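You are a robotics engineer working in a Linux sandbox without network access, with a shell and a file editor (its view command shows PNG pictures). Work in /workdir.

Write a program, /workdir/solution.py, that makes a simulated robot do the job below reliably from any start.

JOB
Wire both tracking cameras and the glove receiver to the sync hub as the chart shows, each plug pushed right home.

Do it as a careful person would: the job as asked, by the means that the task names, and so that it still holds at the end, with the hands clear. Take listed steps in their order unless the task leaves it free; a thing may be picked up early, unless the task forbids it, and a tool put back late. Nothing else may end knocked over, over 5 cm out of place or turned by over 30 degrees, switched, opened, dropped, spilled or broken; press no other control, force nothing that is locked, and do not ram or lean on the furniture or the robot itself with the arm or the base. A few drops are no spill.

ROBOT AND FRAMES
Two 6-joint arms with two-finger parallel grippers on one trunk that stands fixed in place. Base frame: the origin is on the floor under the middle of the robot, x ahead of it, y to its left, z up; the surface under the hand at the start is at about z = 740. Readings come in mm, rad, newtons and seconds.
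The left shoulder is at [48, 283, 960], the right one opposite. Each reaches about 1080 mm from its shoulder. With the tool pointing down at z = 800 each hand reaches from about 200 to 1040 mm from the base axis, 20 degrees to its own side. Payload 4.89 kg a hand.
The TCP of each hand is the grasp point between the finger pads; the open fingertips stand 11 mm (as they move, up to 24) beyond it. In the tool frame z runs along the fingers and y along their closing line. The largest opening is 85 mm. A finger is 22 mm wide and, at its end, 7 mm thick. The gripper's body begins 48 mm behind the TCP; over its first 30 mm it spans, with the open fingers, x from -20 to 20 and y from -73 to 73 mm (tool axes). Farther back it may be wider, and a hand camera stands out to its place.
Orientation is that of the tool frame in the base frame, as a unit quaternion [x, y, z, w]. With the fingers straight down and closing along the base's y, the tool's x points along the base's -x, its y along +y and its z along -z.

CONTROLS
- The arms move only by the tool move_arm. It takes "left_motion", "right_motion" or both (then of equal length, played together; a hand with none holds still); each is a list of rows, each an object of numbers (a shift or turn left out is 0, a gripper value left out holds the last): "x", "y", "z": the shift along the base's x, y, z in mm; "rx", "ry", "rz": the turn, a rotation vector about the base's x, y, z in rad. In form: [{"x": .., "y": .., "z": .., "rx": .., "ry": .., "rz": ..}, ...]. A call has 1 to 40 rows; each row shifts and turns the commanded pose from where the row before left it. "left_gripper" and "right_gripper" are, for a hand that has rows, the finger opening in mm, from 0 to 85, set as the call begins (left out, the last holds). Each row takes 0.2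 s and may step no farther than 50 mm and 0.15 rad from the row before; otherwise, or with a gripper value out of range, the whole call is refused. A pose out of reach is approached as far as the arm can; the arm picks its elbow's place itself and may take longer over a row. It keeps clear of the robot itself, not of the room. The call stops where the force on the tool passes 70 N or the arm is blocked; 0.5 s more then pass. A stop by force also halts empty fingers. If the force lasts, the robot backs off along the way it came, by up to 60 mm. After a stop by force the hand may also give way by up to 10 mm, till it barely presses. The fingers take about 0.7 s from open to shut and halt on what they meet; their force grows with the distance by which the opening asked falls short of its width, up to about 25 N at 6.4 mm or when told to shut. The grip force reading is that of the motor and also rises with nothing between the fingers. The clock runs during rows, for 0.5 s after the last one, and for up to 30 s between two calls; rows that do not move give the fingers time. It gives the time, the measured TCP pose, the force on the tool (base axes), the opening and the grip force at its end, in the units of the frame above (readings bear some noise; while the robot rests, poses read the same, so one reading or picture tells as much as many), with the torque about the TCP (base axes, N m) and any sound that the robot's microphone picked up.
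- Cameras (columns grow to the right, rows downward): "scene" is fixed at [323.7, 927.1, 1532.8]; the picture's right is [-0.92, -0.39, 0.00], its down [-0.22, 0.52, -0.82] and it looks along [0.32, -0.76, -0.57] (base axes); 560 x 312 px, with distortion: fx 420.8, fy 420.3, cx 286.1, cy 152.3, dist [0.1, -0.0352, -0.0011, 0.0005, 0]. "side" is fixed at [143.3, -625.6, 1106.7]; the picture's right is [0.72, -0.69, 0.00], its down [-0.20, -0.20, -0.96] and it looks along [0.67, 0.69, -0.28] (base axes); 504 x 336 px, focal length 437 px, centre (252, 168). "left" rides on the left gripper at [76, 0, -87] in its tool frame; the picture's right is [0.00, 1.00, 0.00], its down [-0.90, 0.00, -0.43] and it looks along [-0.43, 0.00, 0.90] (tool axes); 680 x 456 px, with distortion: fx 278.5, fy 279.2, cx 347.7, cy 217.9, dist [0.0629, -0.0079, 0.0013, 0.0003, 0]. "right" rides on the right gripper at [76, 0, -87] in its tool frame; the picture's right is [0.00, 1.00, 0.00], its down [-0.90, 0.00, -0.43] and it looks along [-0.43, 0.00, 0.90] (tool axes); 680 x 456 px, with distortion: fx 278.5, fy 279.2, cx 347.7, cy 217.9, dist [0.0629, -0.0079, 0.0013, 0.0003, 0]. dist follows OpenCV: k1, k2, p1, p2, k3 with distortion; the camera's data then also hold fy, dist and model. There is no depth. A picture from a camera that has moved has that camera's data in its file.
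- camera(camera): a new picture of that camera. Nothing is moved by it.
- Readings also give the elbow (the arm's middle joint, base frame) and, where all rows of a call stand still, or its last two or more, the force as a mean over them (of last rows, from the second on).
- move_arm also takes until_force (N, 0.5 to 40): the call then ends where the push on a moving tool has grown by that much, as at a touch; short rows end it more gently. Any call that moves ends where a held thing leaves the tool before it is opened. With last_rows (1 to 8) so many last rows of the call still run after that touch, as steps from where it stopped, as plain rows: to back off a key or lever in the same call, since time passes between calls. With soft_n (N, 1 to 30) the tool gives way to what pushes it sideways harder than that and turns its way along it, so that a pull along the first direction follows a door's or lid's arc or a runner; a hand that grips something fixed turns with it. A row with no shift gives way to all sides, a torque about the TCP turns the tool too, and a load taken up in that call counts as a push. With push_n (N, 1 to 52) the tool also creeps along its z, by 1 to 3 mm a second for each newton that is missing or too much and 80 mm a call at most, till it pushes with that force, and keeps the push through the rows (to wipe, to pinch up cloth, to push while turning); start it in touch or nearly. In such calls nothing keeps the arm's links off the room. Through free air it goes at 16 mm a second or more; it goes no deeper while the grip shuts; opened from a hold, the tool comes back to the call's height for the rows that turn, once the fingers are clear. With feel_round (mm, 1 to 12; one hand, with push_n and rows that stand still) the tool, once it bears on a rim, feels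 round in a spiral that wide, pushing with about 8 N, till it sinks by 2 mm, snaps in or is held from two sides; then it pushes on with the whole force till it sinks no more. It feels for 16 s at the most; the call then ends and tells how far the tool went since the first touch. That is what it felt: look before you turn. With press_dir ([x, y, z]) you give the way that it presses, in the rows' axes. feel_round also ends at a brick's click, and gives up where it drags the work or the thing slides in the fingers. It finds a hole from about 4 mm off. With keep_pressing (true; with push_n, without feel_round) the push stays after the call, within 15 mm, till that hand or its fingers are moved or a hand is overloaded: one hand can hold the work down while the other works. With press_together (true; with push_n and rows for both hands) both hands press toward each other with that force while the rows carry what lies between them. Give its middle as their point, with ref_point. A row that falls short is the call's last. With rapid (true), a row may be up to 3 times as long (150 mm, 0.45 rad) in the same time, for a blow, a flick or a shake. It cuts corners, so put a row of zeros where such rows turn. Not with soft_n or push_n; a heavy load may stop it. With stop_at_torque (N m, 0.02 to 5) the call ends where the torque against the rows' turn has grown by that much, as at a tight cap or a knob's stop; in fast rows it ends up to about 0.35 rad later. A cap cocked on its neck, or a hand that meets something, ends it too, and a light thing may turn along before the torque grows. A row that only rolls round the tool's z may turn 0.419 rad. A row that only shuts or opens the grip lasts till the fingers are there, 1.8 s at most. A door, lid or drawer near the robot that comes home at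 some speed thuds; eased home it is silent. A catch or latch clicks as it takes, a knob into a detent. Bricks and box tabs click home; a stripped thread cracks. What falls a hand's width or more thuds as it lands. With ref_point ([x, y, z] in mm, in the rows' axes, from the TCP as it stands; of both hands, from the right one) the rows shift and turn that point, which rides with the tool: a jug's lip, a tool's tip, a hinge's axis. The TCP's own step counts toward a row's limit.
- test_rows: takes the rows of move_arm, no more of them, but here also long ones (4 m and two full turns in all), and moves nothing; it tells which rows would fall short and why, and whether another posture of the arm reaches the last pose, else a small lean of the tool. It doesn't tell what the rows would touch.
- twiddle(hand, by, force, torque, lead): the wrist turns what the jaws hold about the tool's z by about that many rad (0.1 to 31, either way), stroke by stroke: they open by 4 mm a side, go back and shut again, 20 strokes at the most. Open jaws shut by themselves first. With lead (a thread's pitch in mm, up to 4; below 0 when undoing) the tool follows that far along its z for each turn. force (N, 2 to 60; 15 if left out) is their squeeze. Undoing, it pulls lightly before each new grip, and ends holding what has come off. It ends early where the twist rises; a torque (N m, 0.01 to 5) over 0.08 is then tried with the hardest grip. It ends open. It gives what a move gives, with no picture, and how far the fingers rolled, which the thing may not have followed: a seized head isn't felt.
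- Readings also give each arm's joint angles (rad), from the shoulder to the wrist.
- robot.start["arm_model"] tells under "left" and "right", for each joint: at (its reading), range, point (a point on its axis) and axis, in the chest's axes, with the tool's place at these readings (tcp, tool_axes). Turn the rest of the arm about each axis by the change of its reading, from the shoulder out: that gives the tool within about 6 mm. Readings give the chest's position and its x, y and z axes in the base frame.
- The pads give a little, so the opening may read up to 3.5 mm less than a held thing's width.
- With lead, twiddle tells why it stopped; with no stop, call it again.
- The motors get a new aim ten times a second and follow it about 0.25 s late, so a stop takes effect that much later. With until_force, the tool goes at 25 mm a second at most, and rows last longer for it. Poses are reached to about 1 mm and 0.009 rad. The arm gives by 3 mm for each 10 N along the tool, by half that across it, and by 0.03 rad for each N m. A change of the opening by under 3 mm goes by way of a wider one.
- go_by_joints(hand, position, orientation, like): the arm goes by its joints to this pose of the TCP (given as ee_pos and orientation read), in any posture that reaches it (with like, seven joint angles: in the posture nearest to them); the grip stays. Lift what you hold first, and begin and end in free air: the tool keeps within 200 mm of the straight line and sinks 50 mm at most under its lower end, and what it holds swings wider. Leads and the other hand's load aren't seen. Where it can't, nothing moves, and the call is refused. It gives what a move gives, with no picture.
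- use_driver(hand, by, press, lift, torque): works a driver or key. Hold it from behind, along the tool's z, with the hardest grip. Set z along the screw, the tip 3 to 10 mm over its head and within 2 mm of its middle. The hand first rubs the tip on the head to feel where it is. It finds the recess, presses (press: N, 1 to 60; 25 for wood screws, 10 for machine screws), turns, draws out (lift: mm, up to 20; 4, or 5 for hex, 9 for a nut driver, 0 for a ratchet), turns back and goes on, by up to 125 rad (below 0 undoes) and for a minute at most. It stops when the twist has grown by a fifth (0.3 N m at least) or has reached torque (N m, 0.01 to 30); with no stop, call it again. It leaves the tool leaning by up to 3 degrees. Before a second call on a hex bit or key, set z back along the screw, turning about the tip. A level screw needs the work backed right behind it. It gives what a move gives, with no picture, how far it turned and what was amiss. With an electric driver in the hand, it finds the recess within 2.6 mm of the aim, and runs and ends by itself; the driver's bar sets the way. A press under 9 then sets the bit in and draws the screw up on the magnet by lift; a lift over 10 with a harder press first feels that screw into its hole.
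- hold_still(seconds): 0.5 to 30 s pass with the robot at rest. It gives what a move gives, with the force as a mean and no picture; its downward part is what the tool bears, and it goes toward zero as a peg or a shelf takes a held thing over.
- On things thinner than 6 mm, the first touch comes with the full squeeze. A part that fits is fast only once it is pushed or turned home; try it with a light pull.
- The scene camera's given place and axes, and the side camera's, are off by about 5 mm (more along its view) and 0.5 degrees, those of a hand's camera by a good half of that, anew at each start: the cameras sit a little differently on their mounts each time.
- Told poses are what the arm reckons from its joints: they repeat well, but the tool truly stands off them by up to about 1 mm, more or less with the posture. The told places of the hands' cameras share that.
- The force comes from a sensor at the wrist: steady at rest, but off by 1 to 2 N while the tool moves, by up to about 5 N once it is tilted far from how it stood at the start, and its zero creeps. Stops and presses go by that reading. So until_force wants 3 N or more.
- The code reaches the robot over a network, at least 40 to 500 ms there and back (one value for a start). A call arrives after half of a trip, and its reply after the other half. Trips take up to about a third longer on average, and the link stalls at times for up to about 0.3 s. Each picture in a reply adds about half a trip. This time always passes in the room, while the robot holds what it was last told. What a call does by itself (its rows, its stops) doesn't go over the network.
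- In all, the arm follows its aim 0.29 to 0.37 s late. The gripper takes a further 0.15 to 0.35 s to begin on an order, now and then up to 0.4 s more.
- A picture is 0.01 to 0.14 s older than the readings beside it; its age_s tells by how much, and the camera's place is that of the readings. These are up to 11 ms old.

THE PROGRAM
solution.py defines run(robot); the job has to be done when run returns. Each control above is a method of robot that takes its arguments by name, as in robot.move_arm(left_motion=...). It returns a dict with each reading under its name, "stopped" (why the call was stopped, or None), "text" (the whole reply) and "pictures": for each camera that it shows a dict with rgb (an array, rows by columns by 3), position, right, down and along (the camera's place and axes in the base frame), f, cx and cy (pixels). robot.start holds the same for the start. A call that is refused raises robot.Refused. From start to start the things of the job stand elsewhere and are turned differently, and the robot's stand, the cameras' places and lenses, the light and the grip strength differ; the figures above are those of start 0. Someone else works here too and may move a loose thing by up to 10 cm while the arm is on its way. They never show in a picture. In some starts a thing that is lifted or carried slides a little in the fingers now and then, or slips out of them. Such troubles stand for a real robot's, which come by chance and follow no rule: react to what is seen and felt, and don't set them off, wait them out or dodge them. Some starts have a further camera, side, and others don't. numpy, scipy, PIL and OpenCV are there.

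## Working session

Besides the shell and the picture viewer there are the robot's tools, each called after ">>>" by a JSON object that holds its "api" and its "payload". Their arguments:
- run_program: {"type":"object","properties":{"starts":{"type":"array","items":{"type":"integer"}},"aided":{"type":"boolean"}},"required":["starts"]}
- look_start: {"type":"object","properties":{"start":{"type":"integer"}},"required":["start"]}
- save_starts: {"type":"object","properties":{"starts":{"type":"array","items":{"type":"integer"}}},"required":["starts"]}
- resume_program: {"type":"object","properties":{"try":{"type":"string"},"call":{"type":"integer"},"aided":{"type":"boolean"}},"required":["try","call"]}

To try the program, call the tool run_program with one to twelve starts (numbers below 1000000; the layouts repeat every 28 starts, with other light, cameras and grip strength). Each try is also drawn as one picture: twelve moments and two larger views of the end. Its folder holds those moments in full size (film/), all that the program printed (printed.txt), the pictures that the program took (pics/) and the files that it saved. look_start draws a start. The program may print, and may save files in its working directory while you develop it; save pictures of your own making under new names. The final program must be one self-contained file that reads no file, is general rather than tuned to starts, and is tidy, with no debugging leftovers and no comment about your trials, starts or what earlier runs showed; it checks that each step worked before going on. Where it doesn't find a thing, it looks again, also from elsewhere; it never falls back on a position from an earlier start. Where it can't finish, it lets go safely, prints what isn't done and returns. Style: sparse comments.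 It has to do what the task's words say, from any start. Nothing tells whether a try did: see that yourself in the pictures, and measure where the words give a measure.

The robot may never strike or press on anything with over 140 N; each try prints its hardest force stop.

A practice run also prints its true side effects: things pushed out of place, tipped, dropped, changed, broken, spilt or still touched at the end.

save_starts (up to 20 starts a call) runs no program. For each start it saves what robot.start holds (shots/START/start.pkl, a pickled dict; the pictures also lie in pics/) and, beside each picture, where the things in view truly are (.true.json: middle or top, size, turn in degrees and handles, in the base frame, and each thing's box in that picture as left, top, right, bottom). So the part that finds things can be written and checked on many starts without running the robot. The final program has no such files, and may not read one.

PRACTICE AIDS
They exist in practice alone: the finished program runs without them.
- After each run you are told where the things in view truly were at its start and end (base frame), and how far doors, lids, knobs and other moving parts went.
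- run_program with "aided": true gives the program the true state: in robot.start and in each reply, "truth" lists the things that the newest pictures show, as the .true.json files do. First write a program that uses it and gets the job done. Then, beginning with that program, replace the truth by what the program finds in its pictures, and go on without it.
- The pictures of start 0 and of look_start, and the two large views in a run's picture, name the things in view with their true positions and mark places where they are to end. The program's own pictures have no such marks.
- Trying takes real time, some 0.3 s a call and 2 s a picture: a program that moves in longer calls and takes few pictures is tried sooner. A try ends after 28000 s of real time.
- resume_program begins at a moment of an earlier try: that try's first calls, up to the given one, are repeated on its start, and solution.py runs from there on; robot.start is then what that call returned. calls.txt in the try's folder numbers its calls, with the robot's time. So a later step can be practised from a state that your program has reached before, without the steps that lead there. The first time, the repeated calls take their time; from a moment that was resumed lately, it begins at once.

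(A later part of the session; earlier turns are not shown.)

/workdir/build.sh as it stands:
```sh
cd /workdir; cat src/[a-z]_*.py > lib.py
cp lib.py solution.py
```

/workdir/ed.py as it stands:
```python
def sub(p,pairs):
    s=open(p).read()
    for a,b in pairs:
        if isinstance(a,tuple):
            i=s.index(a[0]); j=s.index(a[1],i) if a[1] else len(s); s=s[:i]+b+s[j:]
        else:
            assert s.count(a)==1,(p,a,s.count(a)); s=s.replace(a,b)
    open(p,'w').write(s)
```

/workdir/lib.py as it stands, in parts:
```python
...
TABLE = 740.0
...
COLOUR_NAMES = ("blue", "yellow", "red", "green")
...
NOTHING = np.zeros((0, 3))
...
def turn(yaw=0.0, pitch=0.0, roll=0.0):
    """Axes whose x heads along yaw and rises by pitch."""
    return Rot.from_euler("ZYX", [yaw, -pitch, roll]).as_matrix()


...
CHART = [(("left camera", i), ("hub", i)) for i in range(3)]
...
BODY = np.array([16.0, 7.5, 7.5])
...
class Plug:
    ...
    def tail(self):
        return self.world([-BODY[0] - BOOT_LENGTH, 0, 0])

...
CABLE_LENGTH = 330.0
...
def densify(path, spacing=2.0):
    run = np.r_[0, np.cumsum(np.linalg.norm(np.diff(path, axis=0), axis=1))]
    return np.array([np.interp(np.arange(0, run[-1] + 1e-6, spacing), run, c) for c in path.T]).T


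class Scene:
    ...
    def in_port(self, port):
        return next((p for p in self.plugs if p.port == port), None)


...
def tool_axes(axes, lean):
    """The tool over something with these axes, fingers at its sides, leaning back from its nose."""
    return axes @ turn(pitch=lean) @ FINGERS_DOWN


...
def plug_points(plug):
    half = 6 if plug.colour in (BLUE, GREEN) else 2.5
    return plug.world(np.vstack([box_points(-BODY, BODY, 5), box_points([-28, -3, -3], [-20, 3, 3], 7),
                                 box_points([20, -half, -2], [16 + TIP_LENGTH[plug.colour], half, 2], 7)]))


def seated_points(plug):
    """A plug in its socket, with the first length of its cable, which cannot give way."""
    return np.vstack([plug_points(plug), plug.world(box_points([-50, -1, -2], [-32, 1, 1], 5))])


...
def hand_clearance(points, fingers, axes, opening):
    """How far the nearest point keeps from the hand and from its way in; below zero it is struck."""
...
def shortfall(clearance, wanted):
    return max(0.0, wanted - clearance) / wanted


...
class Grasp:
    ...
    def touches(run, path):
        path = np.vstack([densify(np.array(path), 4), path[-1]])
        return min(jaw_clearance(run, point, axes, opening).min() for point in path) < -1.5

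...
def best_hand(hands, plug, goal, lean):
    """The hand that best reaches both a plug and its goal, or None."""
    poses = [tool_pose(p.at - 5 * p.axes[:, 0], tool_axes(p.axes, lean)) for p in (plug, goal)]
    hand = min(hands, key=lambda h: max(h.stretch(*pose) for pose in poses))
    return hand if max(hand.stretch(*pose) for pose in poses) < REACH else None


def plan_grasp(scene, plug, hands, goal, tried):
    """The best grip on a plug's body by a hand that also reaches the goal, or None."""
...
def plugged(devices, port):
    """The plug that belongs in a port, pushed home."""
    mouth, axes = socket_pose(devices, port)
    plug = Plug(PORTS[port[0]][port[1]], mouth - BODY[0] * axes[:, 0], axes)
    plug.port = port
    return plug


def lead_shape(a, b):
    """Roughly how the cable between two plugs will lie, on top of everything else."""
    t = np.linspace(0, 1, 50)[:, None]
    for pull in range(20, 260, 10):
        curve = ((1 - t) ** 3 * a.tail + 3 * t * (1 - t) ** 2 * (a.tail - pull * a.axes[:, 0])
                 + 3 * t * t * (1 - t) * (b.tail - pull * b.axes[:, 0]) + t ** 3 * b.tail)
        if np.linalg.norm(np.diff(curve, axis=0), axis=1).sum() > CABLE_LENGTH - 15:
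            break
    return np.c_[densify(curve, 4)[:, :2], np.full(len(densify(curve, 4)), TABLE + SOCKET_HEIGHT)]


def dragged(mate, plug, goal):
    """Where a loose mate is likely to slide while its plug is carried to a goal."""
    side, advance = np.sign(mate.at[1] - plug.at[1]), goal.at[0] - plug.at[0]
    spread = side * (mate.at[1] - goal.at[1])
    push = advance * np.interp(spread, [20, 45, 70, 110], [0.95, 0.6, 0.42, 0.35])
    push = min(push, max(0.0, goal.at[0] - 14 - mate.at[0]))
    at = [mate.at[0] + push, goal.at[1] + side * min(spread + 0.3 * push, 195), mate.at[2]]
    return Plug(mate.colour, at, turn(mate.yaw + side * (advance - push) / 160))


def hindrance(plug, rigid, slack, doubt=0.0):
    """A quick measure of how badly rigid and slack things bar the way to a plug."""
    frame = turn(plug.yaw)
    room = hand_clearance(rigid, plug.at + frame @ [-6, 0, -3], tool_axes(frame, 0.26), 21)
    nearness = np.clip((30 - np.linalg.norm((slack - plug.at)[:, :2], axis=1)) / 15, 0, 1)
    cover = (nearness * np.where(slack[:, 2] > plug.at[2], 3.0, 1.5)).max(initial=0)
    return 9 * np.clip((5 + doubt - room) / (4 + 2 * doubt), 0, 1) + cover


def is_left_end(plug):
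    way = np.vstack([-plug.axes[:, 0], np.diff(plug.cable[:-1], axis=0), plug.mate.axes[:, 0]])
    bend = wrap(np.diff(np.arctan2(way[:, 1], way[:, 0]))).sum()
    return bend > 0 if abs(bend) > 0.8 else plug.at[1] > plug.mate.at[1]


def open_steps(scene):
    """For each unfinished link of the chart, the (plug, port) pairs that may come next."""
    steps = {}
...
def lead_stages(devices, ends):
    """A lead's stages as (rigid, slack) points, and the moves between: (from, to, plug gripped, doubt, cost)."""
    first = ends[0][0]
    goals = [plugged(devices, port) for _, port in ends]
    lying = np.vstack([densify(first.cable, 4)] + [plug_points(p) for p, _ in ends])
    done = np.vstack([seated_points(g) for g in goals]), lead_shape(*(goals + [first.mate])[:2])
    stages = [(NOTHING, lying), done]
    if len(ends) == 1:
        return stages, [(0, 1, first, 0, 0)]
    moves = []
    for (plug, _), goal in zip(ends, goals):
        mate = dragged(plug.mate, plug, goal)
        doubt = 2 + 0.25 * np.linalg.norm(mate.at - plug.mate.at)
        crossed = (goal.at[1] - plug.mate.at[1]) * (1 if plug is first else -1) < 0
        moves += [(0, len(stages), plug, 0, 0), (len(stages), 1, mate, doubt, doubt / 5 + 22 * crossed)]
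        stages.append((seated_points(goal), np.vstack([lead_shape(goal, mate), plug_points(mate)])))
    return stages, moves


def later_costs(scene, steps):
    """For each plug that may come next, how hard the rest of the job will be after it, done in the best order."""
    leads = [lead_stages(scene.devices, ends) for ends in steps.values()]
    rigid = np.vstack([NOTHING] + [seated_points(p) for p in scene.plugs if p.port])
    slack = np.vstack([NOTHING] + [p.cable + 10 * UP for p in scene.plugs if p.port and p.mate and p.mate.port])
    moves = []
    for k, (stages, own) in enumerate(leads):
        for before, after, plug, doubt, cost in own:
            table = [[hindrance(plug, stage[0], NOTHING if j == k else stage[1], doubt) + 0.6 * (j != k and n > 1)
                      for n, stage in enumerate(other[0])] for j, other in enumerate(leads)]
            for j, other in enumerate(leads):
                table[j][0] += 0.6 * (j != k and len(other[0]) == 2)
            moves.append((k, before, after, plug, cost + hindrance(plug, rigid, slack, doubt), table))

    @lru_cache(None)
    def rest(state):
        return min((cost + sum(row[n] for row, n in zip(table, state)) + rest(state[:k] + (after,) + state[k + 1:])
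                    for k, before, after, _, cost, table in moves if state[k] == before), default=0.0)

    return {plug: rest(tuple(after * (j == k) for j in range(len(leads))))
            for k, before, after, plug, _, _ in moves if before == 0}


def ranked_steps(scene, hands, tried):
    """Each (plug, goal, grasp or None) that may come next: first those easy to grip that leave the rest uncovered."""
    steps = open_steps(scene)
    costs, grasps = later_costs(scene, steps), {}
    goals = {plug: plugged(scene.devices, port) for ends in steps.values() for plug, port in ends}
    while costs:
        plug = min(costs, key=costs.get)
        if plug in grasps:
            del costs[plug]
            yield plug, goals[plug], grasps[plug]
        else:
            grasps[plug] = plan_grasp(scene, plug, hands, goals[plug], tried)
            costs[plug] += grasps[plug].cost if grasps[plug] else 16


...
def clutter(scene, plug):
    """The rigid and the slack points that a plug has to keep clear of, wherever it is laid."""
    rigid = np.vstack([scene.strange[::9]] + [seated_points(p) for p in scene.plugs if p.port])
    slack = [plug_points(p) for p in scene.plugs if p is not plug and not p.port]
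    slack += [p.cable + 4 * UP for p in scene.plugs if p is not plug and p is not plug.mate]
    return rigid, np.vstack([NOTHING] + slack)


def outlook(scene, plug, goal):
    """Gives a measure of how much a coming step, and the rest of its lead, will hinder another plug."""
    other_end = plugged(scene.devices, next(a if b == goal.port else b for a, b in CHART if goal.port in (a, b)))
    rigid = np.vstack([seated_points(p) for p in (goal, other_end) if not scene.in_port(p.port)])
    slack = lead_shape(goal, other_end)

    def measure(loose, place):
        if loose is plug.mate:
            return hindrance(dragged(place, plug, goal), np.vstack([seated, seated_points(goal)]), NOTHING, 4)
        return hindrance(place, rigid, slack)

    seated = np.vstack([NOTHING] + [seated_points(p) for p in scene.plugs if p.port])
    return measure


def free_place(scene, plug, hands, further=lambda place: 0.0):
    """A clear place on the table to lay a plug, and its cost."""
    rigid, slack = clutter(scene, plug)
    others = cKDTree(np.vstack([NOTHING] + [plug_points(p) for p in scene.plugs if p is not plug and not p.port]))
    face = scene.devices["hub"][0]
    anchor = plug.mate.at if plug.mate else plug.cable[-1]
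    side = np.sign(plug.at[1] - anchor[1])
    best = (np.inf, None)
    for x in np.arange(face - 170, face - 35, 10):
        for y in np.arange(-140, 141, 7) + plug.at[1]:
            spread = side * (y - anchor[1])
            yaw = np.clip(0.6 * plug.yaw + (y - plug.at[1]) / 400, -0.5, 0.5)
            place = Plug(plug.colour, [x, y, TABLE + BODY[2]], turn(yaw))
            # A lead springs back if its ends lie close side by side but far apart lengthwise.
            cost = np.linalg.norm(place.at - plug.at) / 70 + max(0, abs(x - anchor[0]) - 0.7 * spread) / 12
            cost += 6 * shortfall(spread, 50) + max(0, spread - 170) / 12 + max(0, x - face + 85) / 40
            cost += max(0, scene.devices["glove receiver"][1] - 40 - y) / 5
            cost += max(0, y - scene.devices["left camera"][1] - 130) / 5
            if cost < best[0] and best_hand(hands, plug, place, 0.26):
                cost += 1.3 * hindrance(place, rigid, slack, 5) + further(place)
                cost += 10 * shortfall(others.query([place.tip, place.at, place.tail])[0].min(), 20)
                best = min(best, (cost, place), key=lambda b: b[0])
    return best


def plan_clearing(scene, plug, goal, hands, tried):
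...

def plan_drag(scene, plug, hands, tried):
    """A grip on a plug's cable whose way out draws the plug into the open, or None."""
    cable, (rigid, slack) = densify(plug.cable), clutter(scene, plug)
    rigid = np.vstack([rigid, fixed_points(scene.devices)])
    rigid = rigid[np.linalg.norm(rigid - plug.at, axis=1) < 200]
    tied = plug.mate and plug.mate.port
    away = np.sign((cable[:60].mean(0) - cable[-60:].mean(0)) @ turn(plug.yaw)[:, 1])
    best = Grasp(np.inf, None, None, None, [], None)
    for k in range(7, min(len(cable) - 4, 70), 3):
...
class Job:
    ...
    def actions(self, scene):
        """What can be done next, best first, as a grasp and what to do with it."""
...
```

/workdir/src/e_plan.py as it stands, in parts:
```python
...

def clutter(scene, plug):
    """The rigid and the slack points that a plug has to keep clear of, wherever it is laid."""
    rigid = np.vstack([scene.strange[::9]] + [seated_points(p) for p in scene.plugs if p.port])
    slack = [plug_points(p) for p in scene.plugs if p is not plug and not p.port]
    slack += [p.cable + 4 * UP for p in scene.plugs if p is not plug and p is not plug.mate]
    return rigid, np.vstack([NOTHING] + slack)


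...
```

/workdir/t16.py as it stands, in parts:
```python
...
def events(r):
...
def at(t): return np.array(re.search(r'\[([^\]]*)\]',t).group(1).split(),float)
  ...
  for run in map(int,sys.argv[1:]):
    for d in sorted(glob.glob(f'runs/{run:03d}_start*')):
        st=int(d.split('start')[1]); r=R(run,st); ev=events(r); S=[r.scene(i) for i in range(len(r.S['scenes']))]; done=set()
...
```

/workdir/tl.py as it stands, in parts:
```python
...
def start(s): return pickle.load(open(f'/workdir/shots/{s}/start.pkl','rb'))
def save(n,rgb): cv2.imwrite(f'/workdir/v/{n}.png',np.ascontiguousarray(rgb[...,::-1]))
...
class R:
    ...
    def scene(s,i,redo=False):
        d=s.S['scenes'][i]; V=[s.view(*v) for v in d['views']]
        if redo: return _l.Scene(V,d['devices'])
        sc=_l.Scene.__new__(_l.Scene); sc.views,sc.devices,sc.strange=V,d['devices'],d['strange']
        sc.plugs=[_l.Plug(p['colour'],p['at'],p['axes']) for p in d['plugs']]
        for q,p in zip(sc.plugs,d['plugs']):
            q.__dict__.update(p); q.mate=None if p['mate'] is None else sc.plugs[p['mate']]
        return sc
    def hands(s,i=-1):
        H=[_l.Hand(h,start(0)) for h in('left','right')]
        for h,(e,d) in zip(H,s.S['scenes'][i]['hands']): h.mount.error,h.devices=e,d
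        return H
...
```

View /workdir/v/a.png

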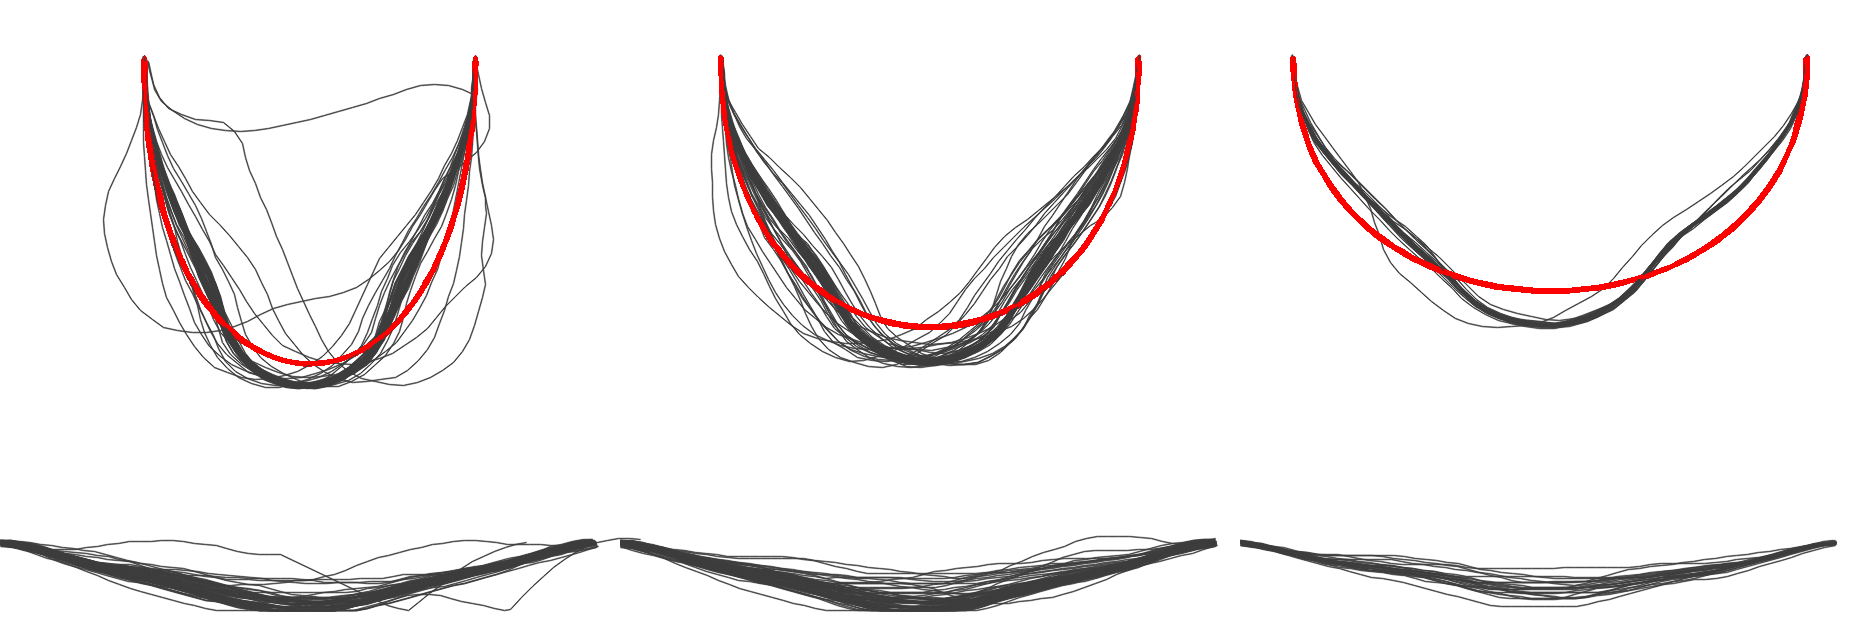

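```bash
cd /workdir && cat > t18.py <<'E'
from t16 import *
D=[]
for run in map(int,sys.argv[1:]):
    for d in sorted(glob.glob(f'runs/{run:03d}_start*')):
        st=int(d.split('start')[1]); r=R(run,st); ev=events(r); S=[r.scene(i) for i in range(len(r.S['scenes']))]
        for i,e in ev.items():
            if e and e[0].startswith('STEP') and e[-1].startswith('SNAP') and i+1<len(S):
                p=min(S[i].plugs,key=lambda p:np.linalg.norm(p.at-at(e[0]))); g=S[i+1].in_port(eval(e[-1][5:]))
                if p.mate.port or not g or not g.mate: continue
                D.append((f'{run}:{st}:{i}',p,p.mate,g,g.mate))
pickle.dump(D,open('v/mates.pkl','wb'))
E=[]
for n,p,m,g,q in D:
    side=np.sign(m.at[1]-p.at[1]); d=dragged(m,p,g)
    E.append([g.at[0]-p.at[0],side*(m.at[1]-g.at[1]),np.degrees(side*m.yaw),*((q.at-m.at)[:2]*[1,side]),np.degrees(side*(q.yaw-m.yaw)),*((q.at-d.at)[:2]*[1,side]),np.degrees(side*(q.yaw-d.yaw))])
E=np.array(E); print(len(E),np.percentile(np.hypot(E[:,6],E[:,7]),[25,50,75,90,97]),np.percentile(abs(E[:,8]),[50,90]))
im=np.full((700,1500,3),255,'uint8')
for e in E:
    T=lambda a,s:(int(350+s*4.5),int(620-a*3.2))
    o=np.array(T(e[0],e[1])); cv2.circle(im,tuple(o.tolist()),3,(0,0,0),-1)
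    cv2.line(im,tuple(o.tolist()),tuple((o+[e[4],-e[3]]).astype(int).tolist()),(0,0,0),1,cv2.LINE_AA)
    cv2.line(im,tuple(o.tolist()),tuple((o+[e[4]-e[7],-(e[3]-e[6])]).astype(int).tolist()),(255,0,0),1,cv2.LINE_AA)
    cv2.putText(im,'%d'%e[2],tuple((o+[-8,14]).tolist()),0,.35,(0,0,255))
for s in range(-50,251,50): cv2.putText(im,str(s),(int(350+s*4.5),695),0,.5,(0,120,0))
for s in range(0,190,30): cv2.putText(im,str(s),(5,int(620-s*3.2)),0,.5,(0,120,0))
save('a',im)
E
python t18.py 7 8
```

```text
155 [14.46 24.22 35.65 49.68 63.89] [24.32 53.94]
```

View /workdir/v/a.png

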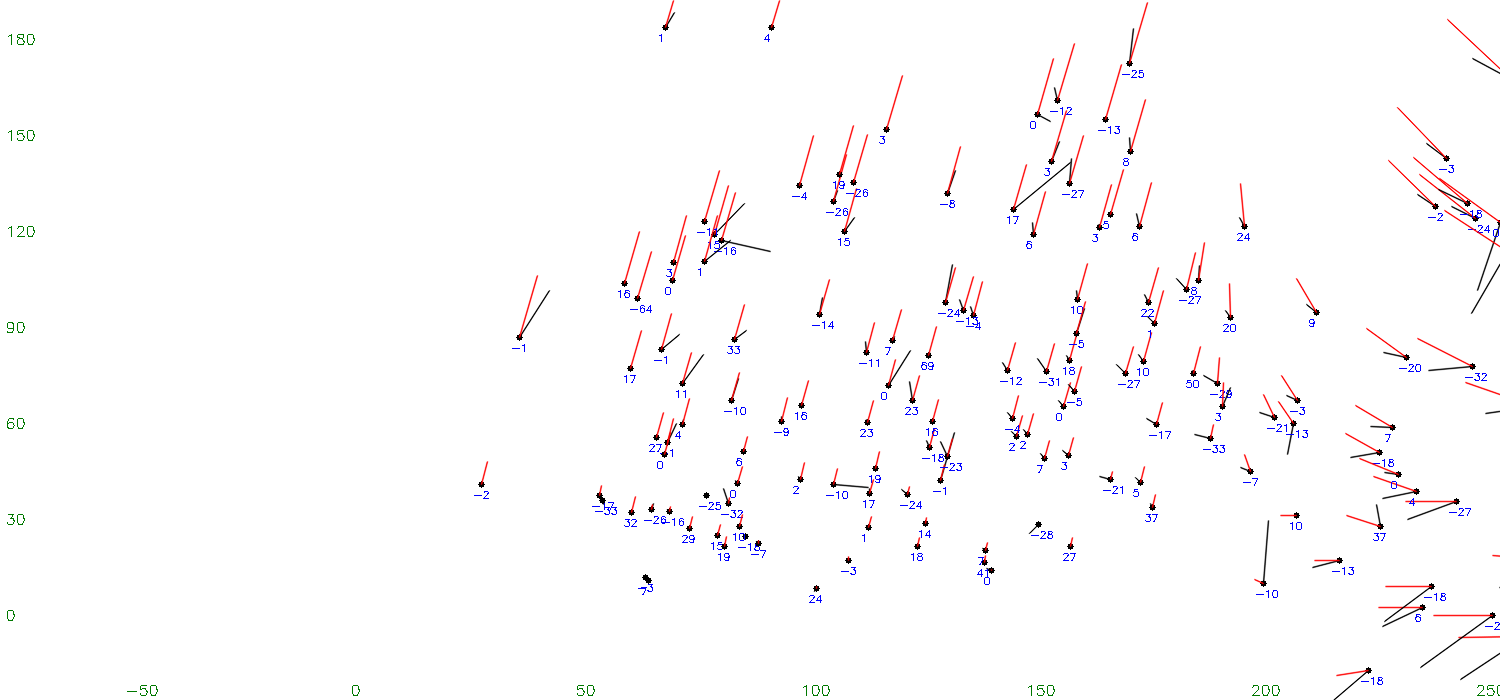

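```bash
cd /workdir && cat > t19.py <<'E'
from tl import *
from lib import *
D=pickle.load(open('v/mates.pkl','rb'))
A=[]
for n,p,m,g,q in D:
    side=np.sign(m.at[1]-p.at[1])
    A.append([g.at[0]-p.at[0],g.at[0]-m.at[0],side*(m.at[1]-g.at[1]),side*m.yaw,g.at[0]-q.at[0],side*(q.at[1]-g.at[1]),side*q.yaw])
adv,b,s,yaw,b2,s2,yaw2=np.array(A).T
def model(x):
    push=np.maximum(0,x[0]*np.minimum(adv,b)-x[1]*s+x[2]); pull=np.maximum(0,s-x[3])
    return b-push+pull*x[4]*(1-b/x[5]), s+x[6]*push-x[7]*pull
f=least_squares(lambda x:np.concatenate([model(x)[0]-b2,model(x)[1]-s2]),[.5,.4,10,180,.5,120,.5,.6],loss='soft_l1',f_scale=5); print(f.x)
e=np.hypot(*f.fun.reshape(2,-1)); print(np.percentile(e,[25,50,75,90,97]),np.percentile(np.hypot(b2-b,s2-s),[25,50,75,90,97]))
B,S=model(f.x)
for M in (np.c_[B*0+1,B/100,S/100,yaw],np.c_[B*0+1,B/100,yaw],np.c_[B/100,S/100]):
    g=least_squares(lambda x:M@x-yaw2,np.zeros(M.shape[1]),loss='soft_l1',f_scale=.1); print(g.x,np.degrees(np.percentile(abs(g.fun),[50,90])))
for i in e.argsort()[-12:]: print(D[i][0],np.array(A[i]),round(e[i]))
print(s.max())
E
python t19.py
```

```text
[  0.08  -0.02  -1.83 196.01   0.45 125.7    0.24   0.76]
[ 3.46  7.27 13.59 32.91 57.  ] [ 2.36 11.07 26.14 54.48 73.15]
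[-0.43  0.46  0.52  0.15] [ 3.76 23.38]
[ 0.14  0.74 -0.01] [12.57 37.48]
[0.4  0.29] [ 6.99 31.27]
7:20:7 [ 42.48  62.57 107.53  -0.19  66.17 143.21   0.42] 36
7:9:7 [ 73.39  74.16 119.76   0.01  39.21 142.15   0.48] 36
7:4:7 [ 43.74  62.13 131.19  -0.03  14.15 145.85   0.31] 46
8:45:8 [88.22 87.18 37.71 -0.02 40.74 67.96  0.31] 50
7:8:3 [118.73 112.82  82.53  -0.28 124.8  131.55   0.97] 51
7:9:4 [-34.62 -33.86 -42.02  -0.12  15.41 -27.47  -0.63] 51
7:20:13 [-42.67 -36.36 -32.44   0.13  16.6  -29.08  -0.57] 53
8:35:12 [ 11.37  17.7  203.03  -0.19 -44.37 208.12   0.34] 63
8:50:13 [128.22 134.17 147.4    0.3   88.14 204.5    0.95] 65
8:38:11 [115.13  96.8  257.24  -0.35 159.23 221.5    1.45] 67
7:15:11 [-55.22 -54.03 -45.92  -0.07  16.82 -32.44  -0.61] 72
8:35:9 [124.3  120.35 255.63  -0.   188.88 233.01   1.47] 82
289.3498563224306
```

```bash
cd /workdir && cp -r src src_run8 && python - <<'E'
from ed import sub
sub('src/e_plan.py',[
(("def lead_shape(","def is_left_end("),'''def lead_shape(a, b):
    """How the cable between two plugs will lie, on top of all else: as near to its hairpin shape as it can."""
    t = np.linspace(0, 1, 80)
    hairpin = np.sign(a.at[1] - b.at[1]) * np.interp(t, [0.375, 0.625], [0, np.pi])
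    modes = np.array([np.sin(k * np.pi * t) / k for k in range(1, 6)])
    bends, step = np.zeros(len(modes)), 0.98 * CABLE_LENGTH / len(t)
    for _ in range(6):
        pieces = -step * np.exp(1j * (a.yaw + (b.yaw - a.yaw) * t + hairpin + bends @ modes))
        slope = modes @ (1j * pieces)
        miss = complex(*(b.tail - a.tail)[:2]) - pieces.sum() + slope @ bends
        bends = np.linalg.lstsq([slope.real, slope.imag], [miss.real, miss.imag], rcond=None)[0]
    path = complex(*a.tail[:2]) + np.cumsum(pieces)
    return np.c_[path.real, path.imag, np.interp(t, [0, 0.5, 1], [a.at[2] + 3, TABLE + 12, b.at[2] + 3])]


def dragged(mate, plug, goal):
    """Where a loose mate is likely to slide and swing while its plug is carried to a goal."""
    side = np.sign(mate.at[1] - plug.at[1])
    back, spread = goal.at[0] - mate.at[0], side * (mate.at[1] - goal.at[1])
    push = min(back, goal.at[0] - plug.at[0]) * np.interp(spread, [20, 45, 70, 110], [0.9, 0.45, 0.17, 0.08])
    pull = max(0.0, spread - 195)
    back, spread = back - push + 0.3 * pull, spread + 0.4 * push - 0.75 * pull
    yaw = side * (back + spread - 88) / 200 + 0.15 * mate.yaw
    return Plug(mate.colour, [goal.at[0] - back, goal.at[1] + side * spread, mate.at[2]], turn(yaw))


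def hindrance(plug, rigid, slack, doubt=0.0):
    """A quick measure of how badly rigid and slack things bar the way to a plug."""
    frame = turn(plug.yaw)
    room = hand_clearance(rigid, plug.at + frame @ [-6, 0, -3], tool_axes(frame, 0.26), 21)
    ahead, left, up = ((slack - plug.at) @ frame).T
    gap = np.hypot(np.maximum(np.abs(ahead - 2) - 10, 0), np.maximum(np.abs(left) - 12, 0))
    nearness = np.clip((17 + doubt - gap) / (12 + 2 * doubt), 0, 1)
    cover = (nearness * np.where(up > 0, 6.0, 3.0)).max(initial=0)
    return 12 * np.clip((5 + doubt - room) / (4 + 2 * doubt), 0, 1) + cover


'''),
("doubt = 2 + 0.25 * np.linalg.norm","doubt = 3 + 0.25 * np.linalg.norm"),
("""            for j, other in enumerate(leads):
                table[j][0] += 0.6 * (j != k and len(other[0]) == 2)
""","""            for j, (other, _) in enumerate(leads):
                table[j][0] += 0.6 * (j != k and len(other) == 2)
                # A lead that is drawn far takes along the loose ones that it touches.
                if j != k and before == 0 and cKDTree(other[0][1]).query(stages[0][1])[0].min() < 9:
                    table[j][0] += (scene.devices["hub"][0] - plug.at[0]) / 40
"""),
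("if grasps[plug] else 16","if grasps[plug] else 18"),
("22 * crossed","26 * crossed"),
(("def outlook(","def plan_drag("),'''def outlook(scene, plug, goal):
    """Gives a measure of how much a coming step, and the rest of its lead, will hinder another plug at a place."""
    other_end = plugged(scene.devices, next(a if b == goal.port else b for a, b in CHART if goal.port in (a, b)))
    rigid = np.vstack([seated_points(p) for p in (goal, other_end) if not scene.in_port(p.port)])
    slack = lead_shape(goal, other_end if plug.mate.port else dragged(plug.mate, plug, goal))
    seated, lying = clutter(scene, plug)

    def measure(loose, place):
        if loose is plug.mate:
            return hindrance(dragged(place, plug, goal), np.vstack([seated, seated_points(goal)]), lying, 4)
        return hindrance(place, seated_points(goal), slack, 2)

    return measure


def free_place(scene, plug, hands, further=lambda place: 0.0):
    """A clear place on the table to lay a plug, and its cost."""
    rigid, slack = clutter(scene, plug)
    loose = [p for p in scene.plugs if p is not plug and not p.port]
    others = cKDTree(np.vstack([NOTHING] + [plug_points(p) for p in loose]))
    strangers = cKDTree(np.vstack([NOTHING] + [p.at for p in loose if p is not plug.mate]))
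    face = scene.devices["hub"][0]
    anchor, bend = plug.mate.at if plug.mate else plug.cable[-1], plug.cable[:22][-1]
    side = np.sign(plug.at[1] - anchor[1])
    best = (np.inf, None)
    for x in np.arange(face - 190, face - 35, 10):
        for y in np.arange(-154, 155, 7) + plug.at[1]:
            spread = side * (y - anchor[1])
            yaw = np.clip(0.6 * plug.yaw + (y - plug.at[1]) / 300, -0.6, 0.6)
            place = Plug(plug.colour, [x, y, TABLE + BODY[2]], turn(yaw))
            # A lead springs back if its ends lie close side by side but far apart lengthwise.
            cost = np.linalg.norm(place.at - plug.at) / 150 + max(0, abs(x - anchor[0]) - 0.8 * spread) / 12
            cost += 6 * shortfall(spread, 45) + max(0, spread - 180) / 12 + max(0, x - face + 85) / 80
            cost += max(0, scene.devices["glove receiver"][1] - 40 - y) / 5
            cost += max(0, y - scene.devices["left camera"][1] - 130) / 5
            if cost < best[0] and best_hand(hands, plug, place, 0.26):
                cost += hindrance(place, rigid, slack, 4) + further(place)
                cost += 10 * shortfall(others.query([place.tip, place.at, place.tail])[0].min(), 24)
                cost += 8 * shortfall(strangers.query(np.linspace(place.tail, bend, 20))[0].min(), 26)
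                best = min(best, (cost, place), key=lambda b: b[0])
    return best


def plan_clearing(scene, plug, goal, hands, tried):
    """A (plug, place, grasp) that takes a loose plug from where the coming step would cover it, or None."""
    measure = outlook(scene, plug, goal)
    for loose in sorted((p for p in scene.plugs if not p.port and p is not plug), key=lambda p: -measure(p, p)):
        harm = measure(loose, loose)
        if harm > 2:
            cost, place = free_place(scene, loose, hands, partial(measure, loose))
            grasp = plan_grasp(scene, loose, hands, place, tried) if cost < harm - 1 else None
            if grasp and grasp.cost < harm - cost:
                return loose, place, grasp
    return None


'''),
("""    rigid = np.vstack([seated_points(p) for p in (goal, other_end) if not scene.in_port(p.port)])
""",""),
("a coming step, and the rest of its lead, will hinder","a coming step will hinder"),
])
E
sh build.sh; cat > sim.py <<'E'
from t16 import *
import lib,time,multiprocessing as mp
lib.note=lambda *a:None
def sim(a):
    run,st=a; r=R(run,st); sc=r.scene(0); rng=np.random.default_rng(st)
    class Rb: start=start(0)
    j=Job(Rb); j.hands=r.hands(); j.devices=sc.devices; out=[]; t=time.time(); hard=moves=0
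    for n in range(40):
        j.home={p.port:0 for p in sc.plugs if p.port}
        if len(j.home)==14: break
        g,act=next((c for c in j.actions(sc) if c[0]),(None,None))
        if not g or act==j.drag:
            p,goal,_=next(ranked_steps(sc,j.hands,[])); c=18
        else: p,goal=act.args[1:]; c=g.cost
        hard+=c>2.8; moves+=not goal.port
        out.append(COLOUR_NAMES[p.colour][0]+(goal.port[0][0].upper()+str(goal.port[1]) if goal.port else '>%d,%d'%tuple((goal.at-p.at)[:2]))+('!%d'%c if c>2.8 else ''))
        m=p.mate
        if goal.port and not m.port:
            d=dragged(m,p,goal); m.at,m.axes=d.at+np.r_[rng.normal(0,5,2),0],d.axes
        p.at,p.axes,p.port=goal.at+(0 if goal.port else np.r_[rng.normal(0,2,2),0]),goal.axes,goal.port
        cb=lead_shape(p,m); T=np.linspace(0,1,len(cb)); cb[:,1]+=rng.normal(0,4)*np.sin(T*np.pi)**2
        cb[:,2]=np.interp(T,[0,.4 if p.port else .1,.6 if m.port else .9,1],[p.at[2],750 if p.port else 742,750 if m.port else 742,m.at[2]])
        for q in sc.plugs:
            if q not in(p,m) and not q.port: cb[:,2]=np.maximum(cb[:,2],757-.3*np.maximum(0,np.linalg.norm((cb-q.at)[:,:2],axis=1)-14)*(1 if np.linalg.norm((cb-q.at)[:,:2],axis=1).min()<14 else 99))
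        p.cable=densify(np.vstack([p.tail,cb]),6); m.cable=p.cable[::-1]
    return hard,moves,f'{st}: '+' '.join(out)+' %ds'%(time.time()-t)
if __name__=='__main__':
    A=[(int(d[5:8]),int(d.split('start')[1])) for d in sorted(glob.glob('runs/00[78]_start*'))]
    res=mp.Pool(2).map(sim,A,1)
    for x in res: print(x[2])
    print(sum(x[0] for x in res),sum(x[1] for x in res))
E
python t18.py 7 8; python t17.py >/dev/null; OMP_NUM_THREADS=1 timeout 550 python sim.py
```

```text
155 [ 5.18  9.16 17.62 29.17 48.15] [ 4.27 23.03]
1: b>31,-7 b>-70,42 b>72,-49 b>-78,42 rH2 bR0 bH3 y>-70,-14 y>50,14 yL1 y>-4,-7 rL2 yH1 b>-66,14 b>65,0 bH0 bL0 yH4 r>-60,-28 r>49,28 rH5 yR1 rR2 gH6 gG0 5s
11: y>58,0 y>-60,-21 yL1 r>-57,-14 r>53,14 rL2 yH1 rH2 b>67,21 b>-68,0 bH0 bL0 y>59,7 y>-81,-14 b>53,-21 b>-71,21 yR1 bH3 b>33,7 yH4 bR0 r>-64,-21 r>49,14 rH5 rR2 gH6 gG0 5s
12: b>-56,-133 b>-5,-49 y>-30,-83 b>40,49 b>-41,-49 bH3 rH5 r>-8,0 bR0 yH4 rR2 yR1 y>-20,-119 y>-61,-7 yL1 r>-64,28 r>-70,-7 yH1 r>-41,-35 rL2 rH2 bH0 bL0 gH6 gG0 5s
15: b>-125,147 g>-43,-28 r>54,-7 gH6 gG0 r>-22,35 r>29,-35 rH2 b>52,-7 y>-132,98 yH1 yL1 b>69,0 bH3 bR0 rL2 y>29,-112 y>-76,-35 y>28,-56!4 r>-27,133 yH4 yR1 r>82,-84 r>10,-42 rH5 rR2 bH0!18 bL0!18 9s
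19: b>-41,-49 b>-39,-49 y>-1,42!4 y>78,63 bH3 y>47,7!3 bR0 y>28,14 y>9,28 yH4 yR1 r>-33,-35 r>-9,-42 y>10,63!4 r>-56,-21 rH2 y>51,27 y>-79,-35 yH1 yL1 rL2 b>-44,42 b>49,-14 bH0 bL0 r>60,-7 r>-67,0 rH5 rR2 gH6 gG0 7s
2: y>-38,98 y>74,-42 y>-85,42 yL1 r>-47,-42 yH1 r>-69,0 rL2 rH2 b>-65,21 b>59,-14 bH0 bL0 y>79,-105 yR1 b>-49,21 b>-25,-7 yH4 b>-49,28 b>-28,-49 b>27,42 bH3 bR0 r>17,-28 r>61,0 rH5 rR2 gH6 gG0 6s
20: y>-40,49 y>-69,14 yH1 r>-66,-14 r>58,14 rL2!3 yL1 y>46,-126!3 r>-5,56 rR2 y>42,-63 g>-15,98!4 yR1 rH2 b>-63,-28 b>51,35 bH3 g>60,28 yH4 g>-12,-84 bR0 g>-31,-14 rH5 g>54,0 g>-70,-14 gH6 gG0 bH0!18 bL0!18 7s
22: y>-4,91 y>62,7 yR1 yH4 y>14,-21 r>-52,-42 rL2 y>9,35 y>-59,28 yH1 yL1 rH2 g>-136,119 g>96,-126 gG0 r>-40,0 gH6 r>-27,-91 rH5 rR2 bR0!18 bH3!18 bH0!18 bL0!5 7s
26: rR2 b>7,21 rH5!3 b>16,-14 r>41,21 y>-102,84 y>109,-84 yR1 b>-69,14 b>41,-35 bR0 bH3 yH4 rH2 y>-85,126 yH1 yL1 rL2 b>-54,35 b>41,-28 bH0 bL0 gH6 gG0 5s
4: b>-44,-77 r>68,-41 r>-66,14 b>1,63 rH5 rR2 b>25,91 y>96,-119 yL1 y>-2,147 r>-71,7 rH2 r>53,0 yH1 rL2 b>23,-42 b>30,35 bH0 bL0 y>-117,126 y>111,-133 yR1 b>-28,35 b>20,-42 bR0 yH4 bH3 g>59,-14 g>-67,-14 gH6 gG0 6s
8: r>-94,112 y>0,-77 y>0,77 y>1,-70 rH2 y>15,-42!3 y>8,-35 y>-52,-42!2 rL2 b>42,-35 b>-69,35 bH3 yL1 yH1 y>-37,-34 y>24,42 yH4 bR0 r>49,84 yR1 r>-33,35 r>12,-35 rH5 rR2 b>-48,0 b>57,-7 bH0 bL0 gH6 gG0 7s
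9: r>-57,14 r>-57,28 y>-110,105 yH1 yL1 r>-1,42 rH2 rL2 r>55,-7 r>-79,7 rH5 y>28,-7 rR2 y>-87,21 b>-51,-6 y>9,-41 yH4 yR1 b>-60,34 b>1,-49 bR0 bH3 gH6 gG0 bH0!18 bL0!18 5s
33: y>18,-119 r>-66,7 r>-65,0 b>36,21 rH5 rR2 y>-64,-7 b>90,112 b>-80,0 y>-5,-63 yR1 yH4 g>-47,-7 g>50,7 y>-27,-63 yL1 r>-36,-35 r>-36,56 yH1 r>20,42 rL2 rH2 b>32,42 b>-138,-77 b>-60,21 bH0 bL0 bR0 bH3 gH6 gG0 7s
34: b>51,-14 y>-11,42 y>9,-42 yH1 yL1 b>51,21 y>14,-35 yH4 b>-19,-42 bH3 bR0 r>-57,-7 r>-50,0 rH5 yR1 rR2 b>-39,-7 b>60,0 bH0 bL0 gH6 gG0 rL2!18 rH2 4s
35: r>-59,-28 y>-29,-35 y>28,35 yL1 r>52,-7 rL2 yH1 rH2 b>-56,0 b>61,0 bH0 bL0 y>8,105 gH6 r>-47,-76 y>31,-13 gG0 r>-140,56 y>-39,-105 y>89,98 y>-61,42 y>59,-41 yH4 yR1 bH3!18 bR0 rR2 rH5 7s
38: b>-44,28 b>47,-28 bR0 y>18,0 bH3 y>-8,-42 y>-28,-35 yH4 r>-72,-14 r>72,-35 rH5 yR1 rR2 r>5,91 b>-37,49 b>26,-35 bH0 y>-40,-84!3 bL0 r>-63,21 r>-129,55 y>68,28 rL2 rH2 y>51,-28 y>-69,13 yL1 yH1 gH6 gG0 8s
41: b>-49,35 b>22,-42 bR0 y>-60,-98 bH3 y>12,77 y>11,-70 yH4 r>-107,-63 rH5 yR1 rR2 r>-66,28 r>49,-7 rH2 y>-37,49 y>3,-49 yH1 yL1 rL2 bH0 gH6 gG0 bL0 5s
42: y>-71,7 y>-20,63 yR1 r>31,28 b>-24,-91 r>31,35 rR2 rH5 b>29,35 bH3 yH4 bR0 y>-63,-7 y>65,0 yL1 r>-65,-28 r>38,35 rL2 yH1 rH2 b>-41,0 b>59,-7 bH0 bL0 g>-49,-14 g>33,21 gH6 gG0 6s
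44: r>-65,-7 b>-14,-63 b>0,-49 b>20,35 bR0 y>34,-91!4 bH3 rH5 y>-34,-91 y>-120,-7 y>128,-56 yH4 yR1 rR2 b>4,-84 y>-131,-133 b>10,42 b>8,-49 bH0 bL0 yL1 r>51,7 rL2 yH1 rH2 gH6 gG0 6s
45: b>-95,-140 y>-57,-20 y>48,-28 yH4 b>40,70 rH5 bH3 yR1 bR0 rR2 y>27,-42 y>-62,28 yL1 r>-55,-35 r>33,35 rL2 yH1 rH2 b>-34,-7 bH0 bL0 g>-33,7 g>58,0 gH6 gG0 5s
46: y>-59,-119 y>41,126 yL1 r>-55,-21 r>48,28 rL2 rH2 yH1 b>-55,-70 b>70,14 b>-61,0 bH0 bL0 y>-54,-105 r>-45,-42 y>30,105 r>-108,0 y>-25,49!3 y>52,7 yR1 rH5!3 rR2 b>49,-28 bH3 yH4!4 bR0 gH6 gG0 6s
49: y>-65,-105 y>68,105 yL1 r>-14,-42 r>13,42 rL2 yH1 y>-130,126 b>0,21 y>-77,7 b>60,-7 r>2,35 yR1 rH2 r>8,28 r>28,-35 b>0,-27 r>50,-14 rH5 bR0 yH4 bH3 rR2 gH6 gG0 b>-56,0 b>-37,7 bH0 bL0 6s
50: y>4,91 y>59,6 y>-47,28 yR1 yH4 y>-3,-28 r>-52,-42 rL2 y>11,34 y>-63,28 yH1 yL1 rH2 g>-137,119 g>95,-126 gG0 rH5 rR2 bR0!18 bH3 gH6 bH0!18 bL0!18 6s
51: r>-55,42 r>-58,90 y>53,-7 rH2 y>1,-7 rL2 y>15,35 y>-43,35 yH1 yL1 b>-64,21 b>59,-14 y>-74,7 y>59,-7 bH0 bL0 yR1 b>-57,35 b>56,-21 bR0 yH4 bH3 r>-50,-42 r>40,14 rH5 rR2 gH6 gG0 5s
30 318
```

View /workdir/v/a.png

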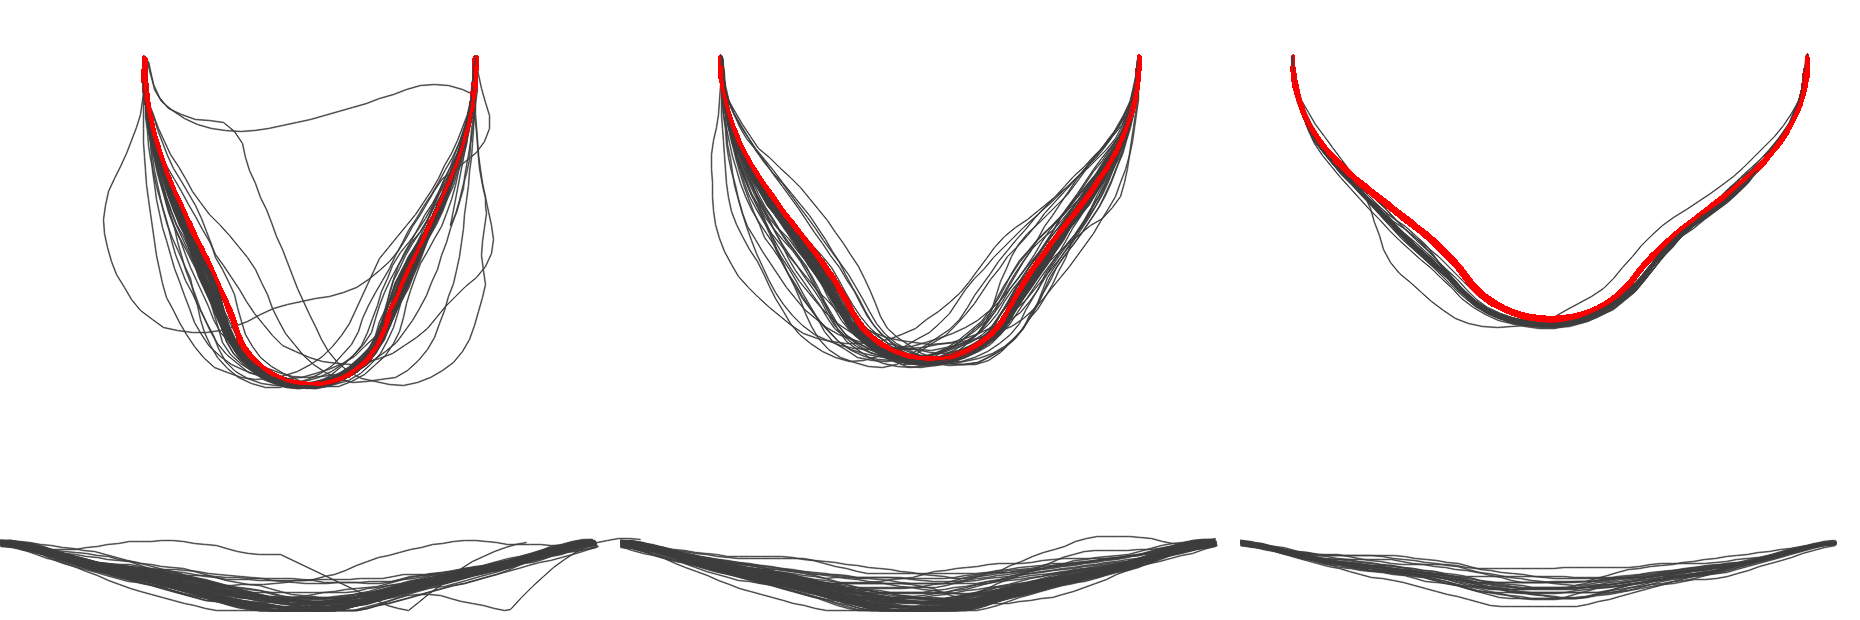

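```bash
cd /workdir && python - <<'E'
from ed import sub
sub('src/e_plan.py',[
("def clutter(scene, plug):","def clutter(scene, plug, gone=None):"),
("slack = [plug_points(p) for p in scene.plugs if p is not plug and not p.port]","slack = [plug_points(p) for p in scene.plugs if p not in (plug, gone) and not p.port]"),
("seated, lying = clutter(scene, plug)","seated, lying = clutter(scene, plug.mate, gone=plug)"),
])
E
sh build.sh;  OMP_NUM_THREADS=1 timeout 550 python sim.py
```

```text
1: b>31,-7 r>-6,-7 bR0 bH3 yL1 rH2 y>-37,-14 rL2 yH1 bH0 bL0 yH4 rH5 rR2 yR1 gH6 gG0 2s
11: yL1 rL2 yH1 rH2 bH0 bL0 r>-47,112 yR1 r>128,-28 bR0 bH3 yH4 rH5 rR2 gH6 gG0 2s
12: b>-56,-133 b>-5,-49 y>-30,-83 bH3 rH5 r>0,0 bR0 yH4 y>45,112 rR2 yR1 y>-20,-119 yL1 y>51,133 rH2 r>-47,7 yH1 rL2 bH0 bL0 gH6 gG0 4s
15: y>9,-14 bR0 b>-25,-70 yH4 bH3 yR1 r>10,-105 rH2 yH1 yL1 rL2 gH6 gG0 rH5 rR2 bH0!18 bL0!18 3s
19: y>68,84 y>67,-35 bR0 y>11,21 bH3 yH4 yR1 r>-33,-28 rL2 b>15,7 yL1 yH1 rH2 bH0 bL0 rH5 rR2 gH6 gG0 3s
2: r>17,-42 r>30,-14 y>24,-56 yR1 bR0 bH3 yH4 yL1 rL2 rH2 yH1 bH0 bL0 rH5 rR2 gH6 gG0 2s
20: r>-25,35 y>46,-126!3 g>124,126 rR2 g>-15,-14 r>-6,14 bH3 yR1 yH4 r>-82,56 r>5,7 bR0 rH5 yH1 r>10,14 yL1 rL2 rH2 gH6 gG0 bH0!18 bL0!18 5s
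22: r>-27,-98 y>-4,91 yR1 yH4 y>14,-21 rL2 y>19,-14 rH2 yH1 yL1 gG0 r>52,7 rH5 rR2 gH6 bR0!18 bH3!18 bH0!18 bL0!18 6s
26: rR2 b>7,21 rH5!3 b>16,-14 rH2 y>4,-7 yH1 rL2 yL1 bH0 bL0 yR1 bR0 bH3 yH4 gH6 gG0 3s
4: b>-44,-77 rH5 b>1,84 rR2 b>25,91 yL1 rL2 y>37,0 rH2 yH1 g>13,-7 yR1 bR0 yH4 bH3 bH0 bL0 gH6 gG0 3s
8: y>-60,-112 rH2 rL2 y>63,84 bH3 yH4 r>59,42 yR1 r>-19,42 bR0 yH1 yL1 rH5 rR2 bH0 bL0 gH6 gG0 3s
9: y>3,-63 rL2 rH2 rH5 y>18,-7 y>14,0 rR2 y>-5,-7 yH1 yL1 yR1 bR0 yH4 bH3 gH6 gG0 bH0!18 bL0!18 3s
33: y>18,-119 rR2 y>-5,-20 rH5 yL1 rL2 rH2 yH1 bH0 bL0 bR0 yR1 yH4 bH3 gH6 gG0 2s
34: bH3 yH4 y>-15,-21 bR0 y>29,63 rH5 yR1 rR2 yH1 yL1 bH0 bL0 gH6 gG0 rL2!18 rH2 2s
35: y>0,-14 y>-5,7 rL2 y>12,-14 rH2 yH1 yL1 bH0 bL0 y>8,105 gH6 r>-57,-83 y>31,-13 gG0 r>-30,7 r>-8,-21 yR1 yH4 bH3!18 bR0 r>-37,0 rH5 rR2 5s
38: y>-8,-42 y>18,-28!3 bR0 y>-12,-21 rH5 y>28,7 bH3 yH4 y>6,-14 rR2 yR1 rH2 y>28,-7 yH1 y>-38,49 rL2 y>-33,56 bH0 bL0 yL1 gH6 gG0 4s
41: y>-70,-42 r>-12,-7 bR0 bH3 rH2 yH1 yL1 rL2 bH0 bL0 yH4 rH5 yR1 rR2 gH6 gG0 2s
42: r>-38,14 r>27,-56 yR1 r>-5,7 r>59,21 bR0 r>19,14 bH3 rR2 rH5 yH4 yL1 rL2 yH1 rH2 bH0 bL0 gH6 gG0 3s
44: b>-14,7 b>4,-84 yL1 b>27,-7 rL2 b>11,-28 rH2 b>-50,-49 yH1 bH0 bL0 rH5 rR2 yR1 bR0 bH3 yH4 gH6 gG0 3s
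45: r>-85,-91 r>-24,-7 yR1 r>80,-14 bR0 rH2 bH3 yH4 rH5 rR2 yL1 rL2 yH1 bH0 bL0 gH6 gG0 3s
46: yL1 rL2 yH1 rH2 y>-45,84 bH3 b>-57,-70 y>-24,42 rH5 rR2 y>79,90 yR1 yH4 bR0 bH0 bL0 gH6 gG0 3s
49: yL1 rL2 yH1 r>52,28 b>0,21 yH4 rH2 b>-29,-55 rH5 bR0 bH3 rR2 yR1 gH6 gG0 bH0 bL0!18 2s
50: r>11,-42 y>4,91 yR1 y>-3,-28 rL2 y>29,-7 rH2 yH1 yL1 yH4 r>-30,-49 gG0 r>91,0 rH5 g>-49,119 rR2 gH6 bR0!18 bH3!18 bH0!18 bL0!18 6s
51: rH2 y>-26,-119 y>-2,119 y>11,-126 y>-7,119 rL2 yH1 yL1 bH0 bL0 r>-79,98 yR1 r>2,49 bR0 rH5 bH3 yH4 rR2 gH6 gG0 3s
20 109
```

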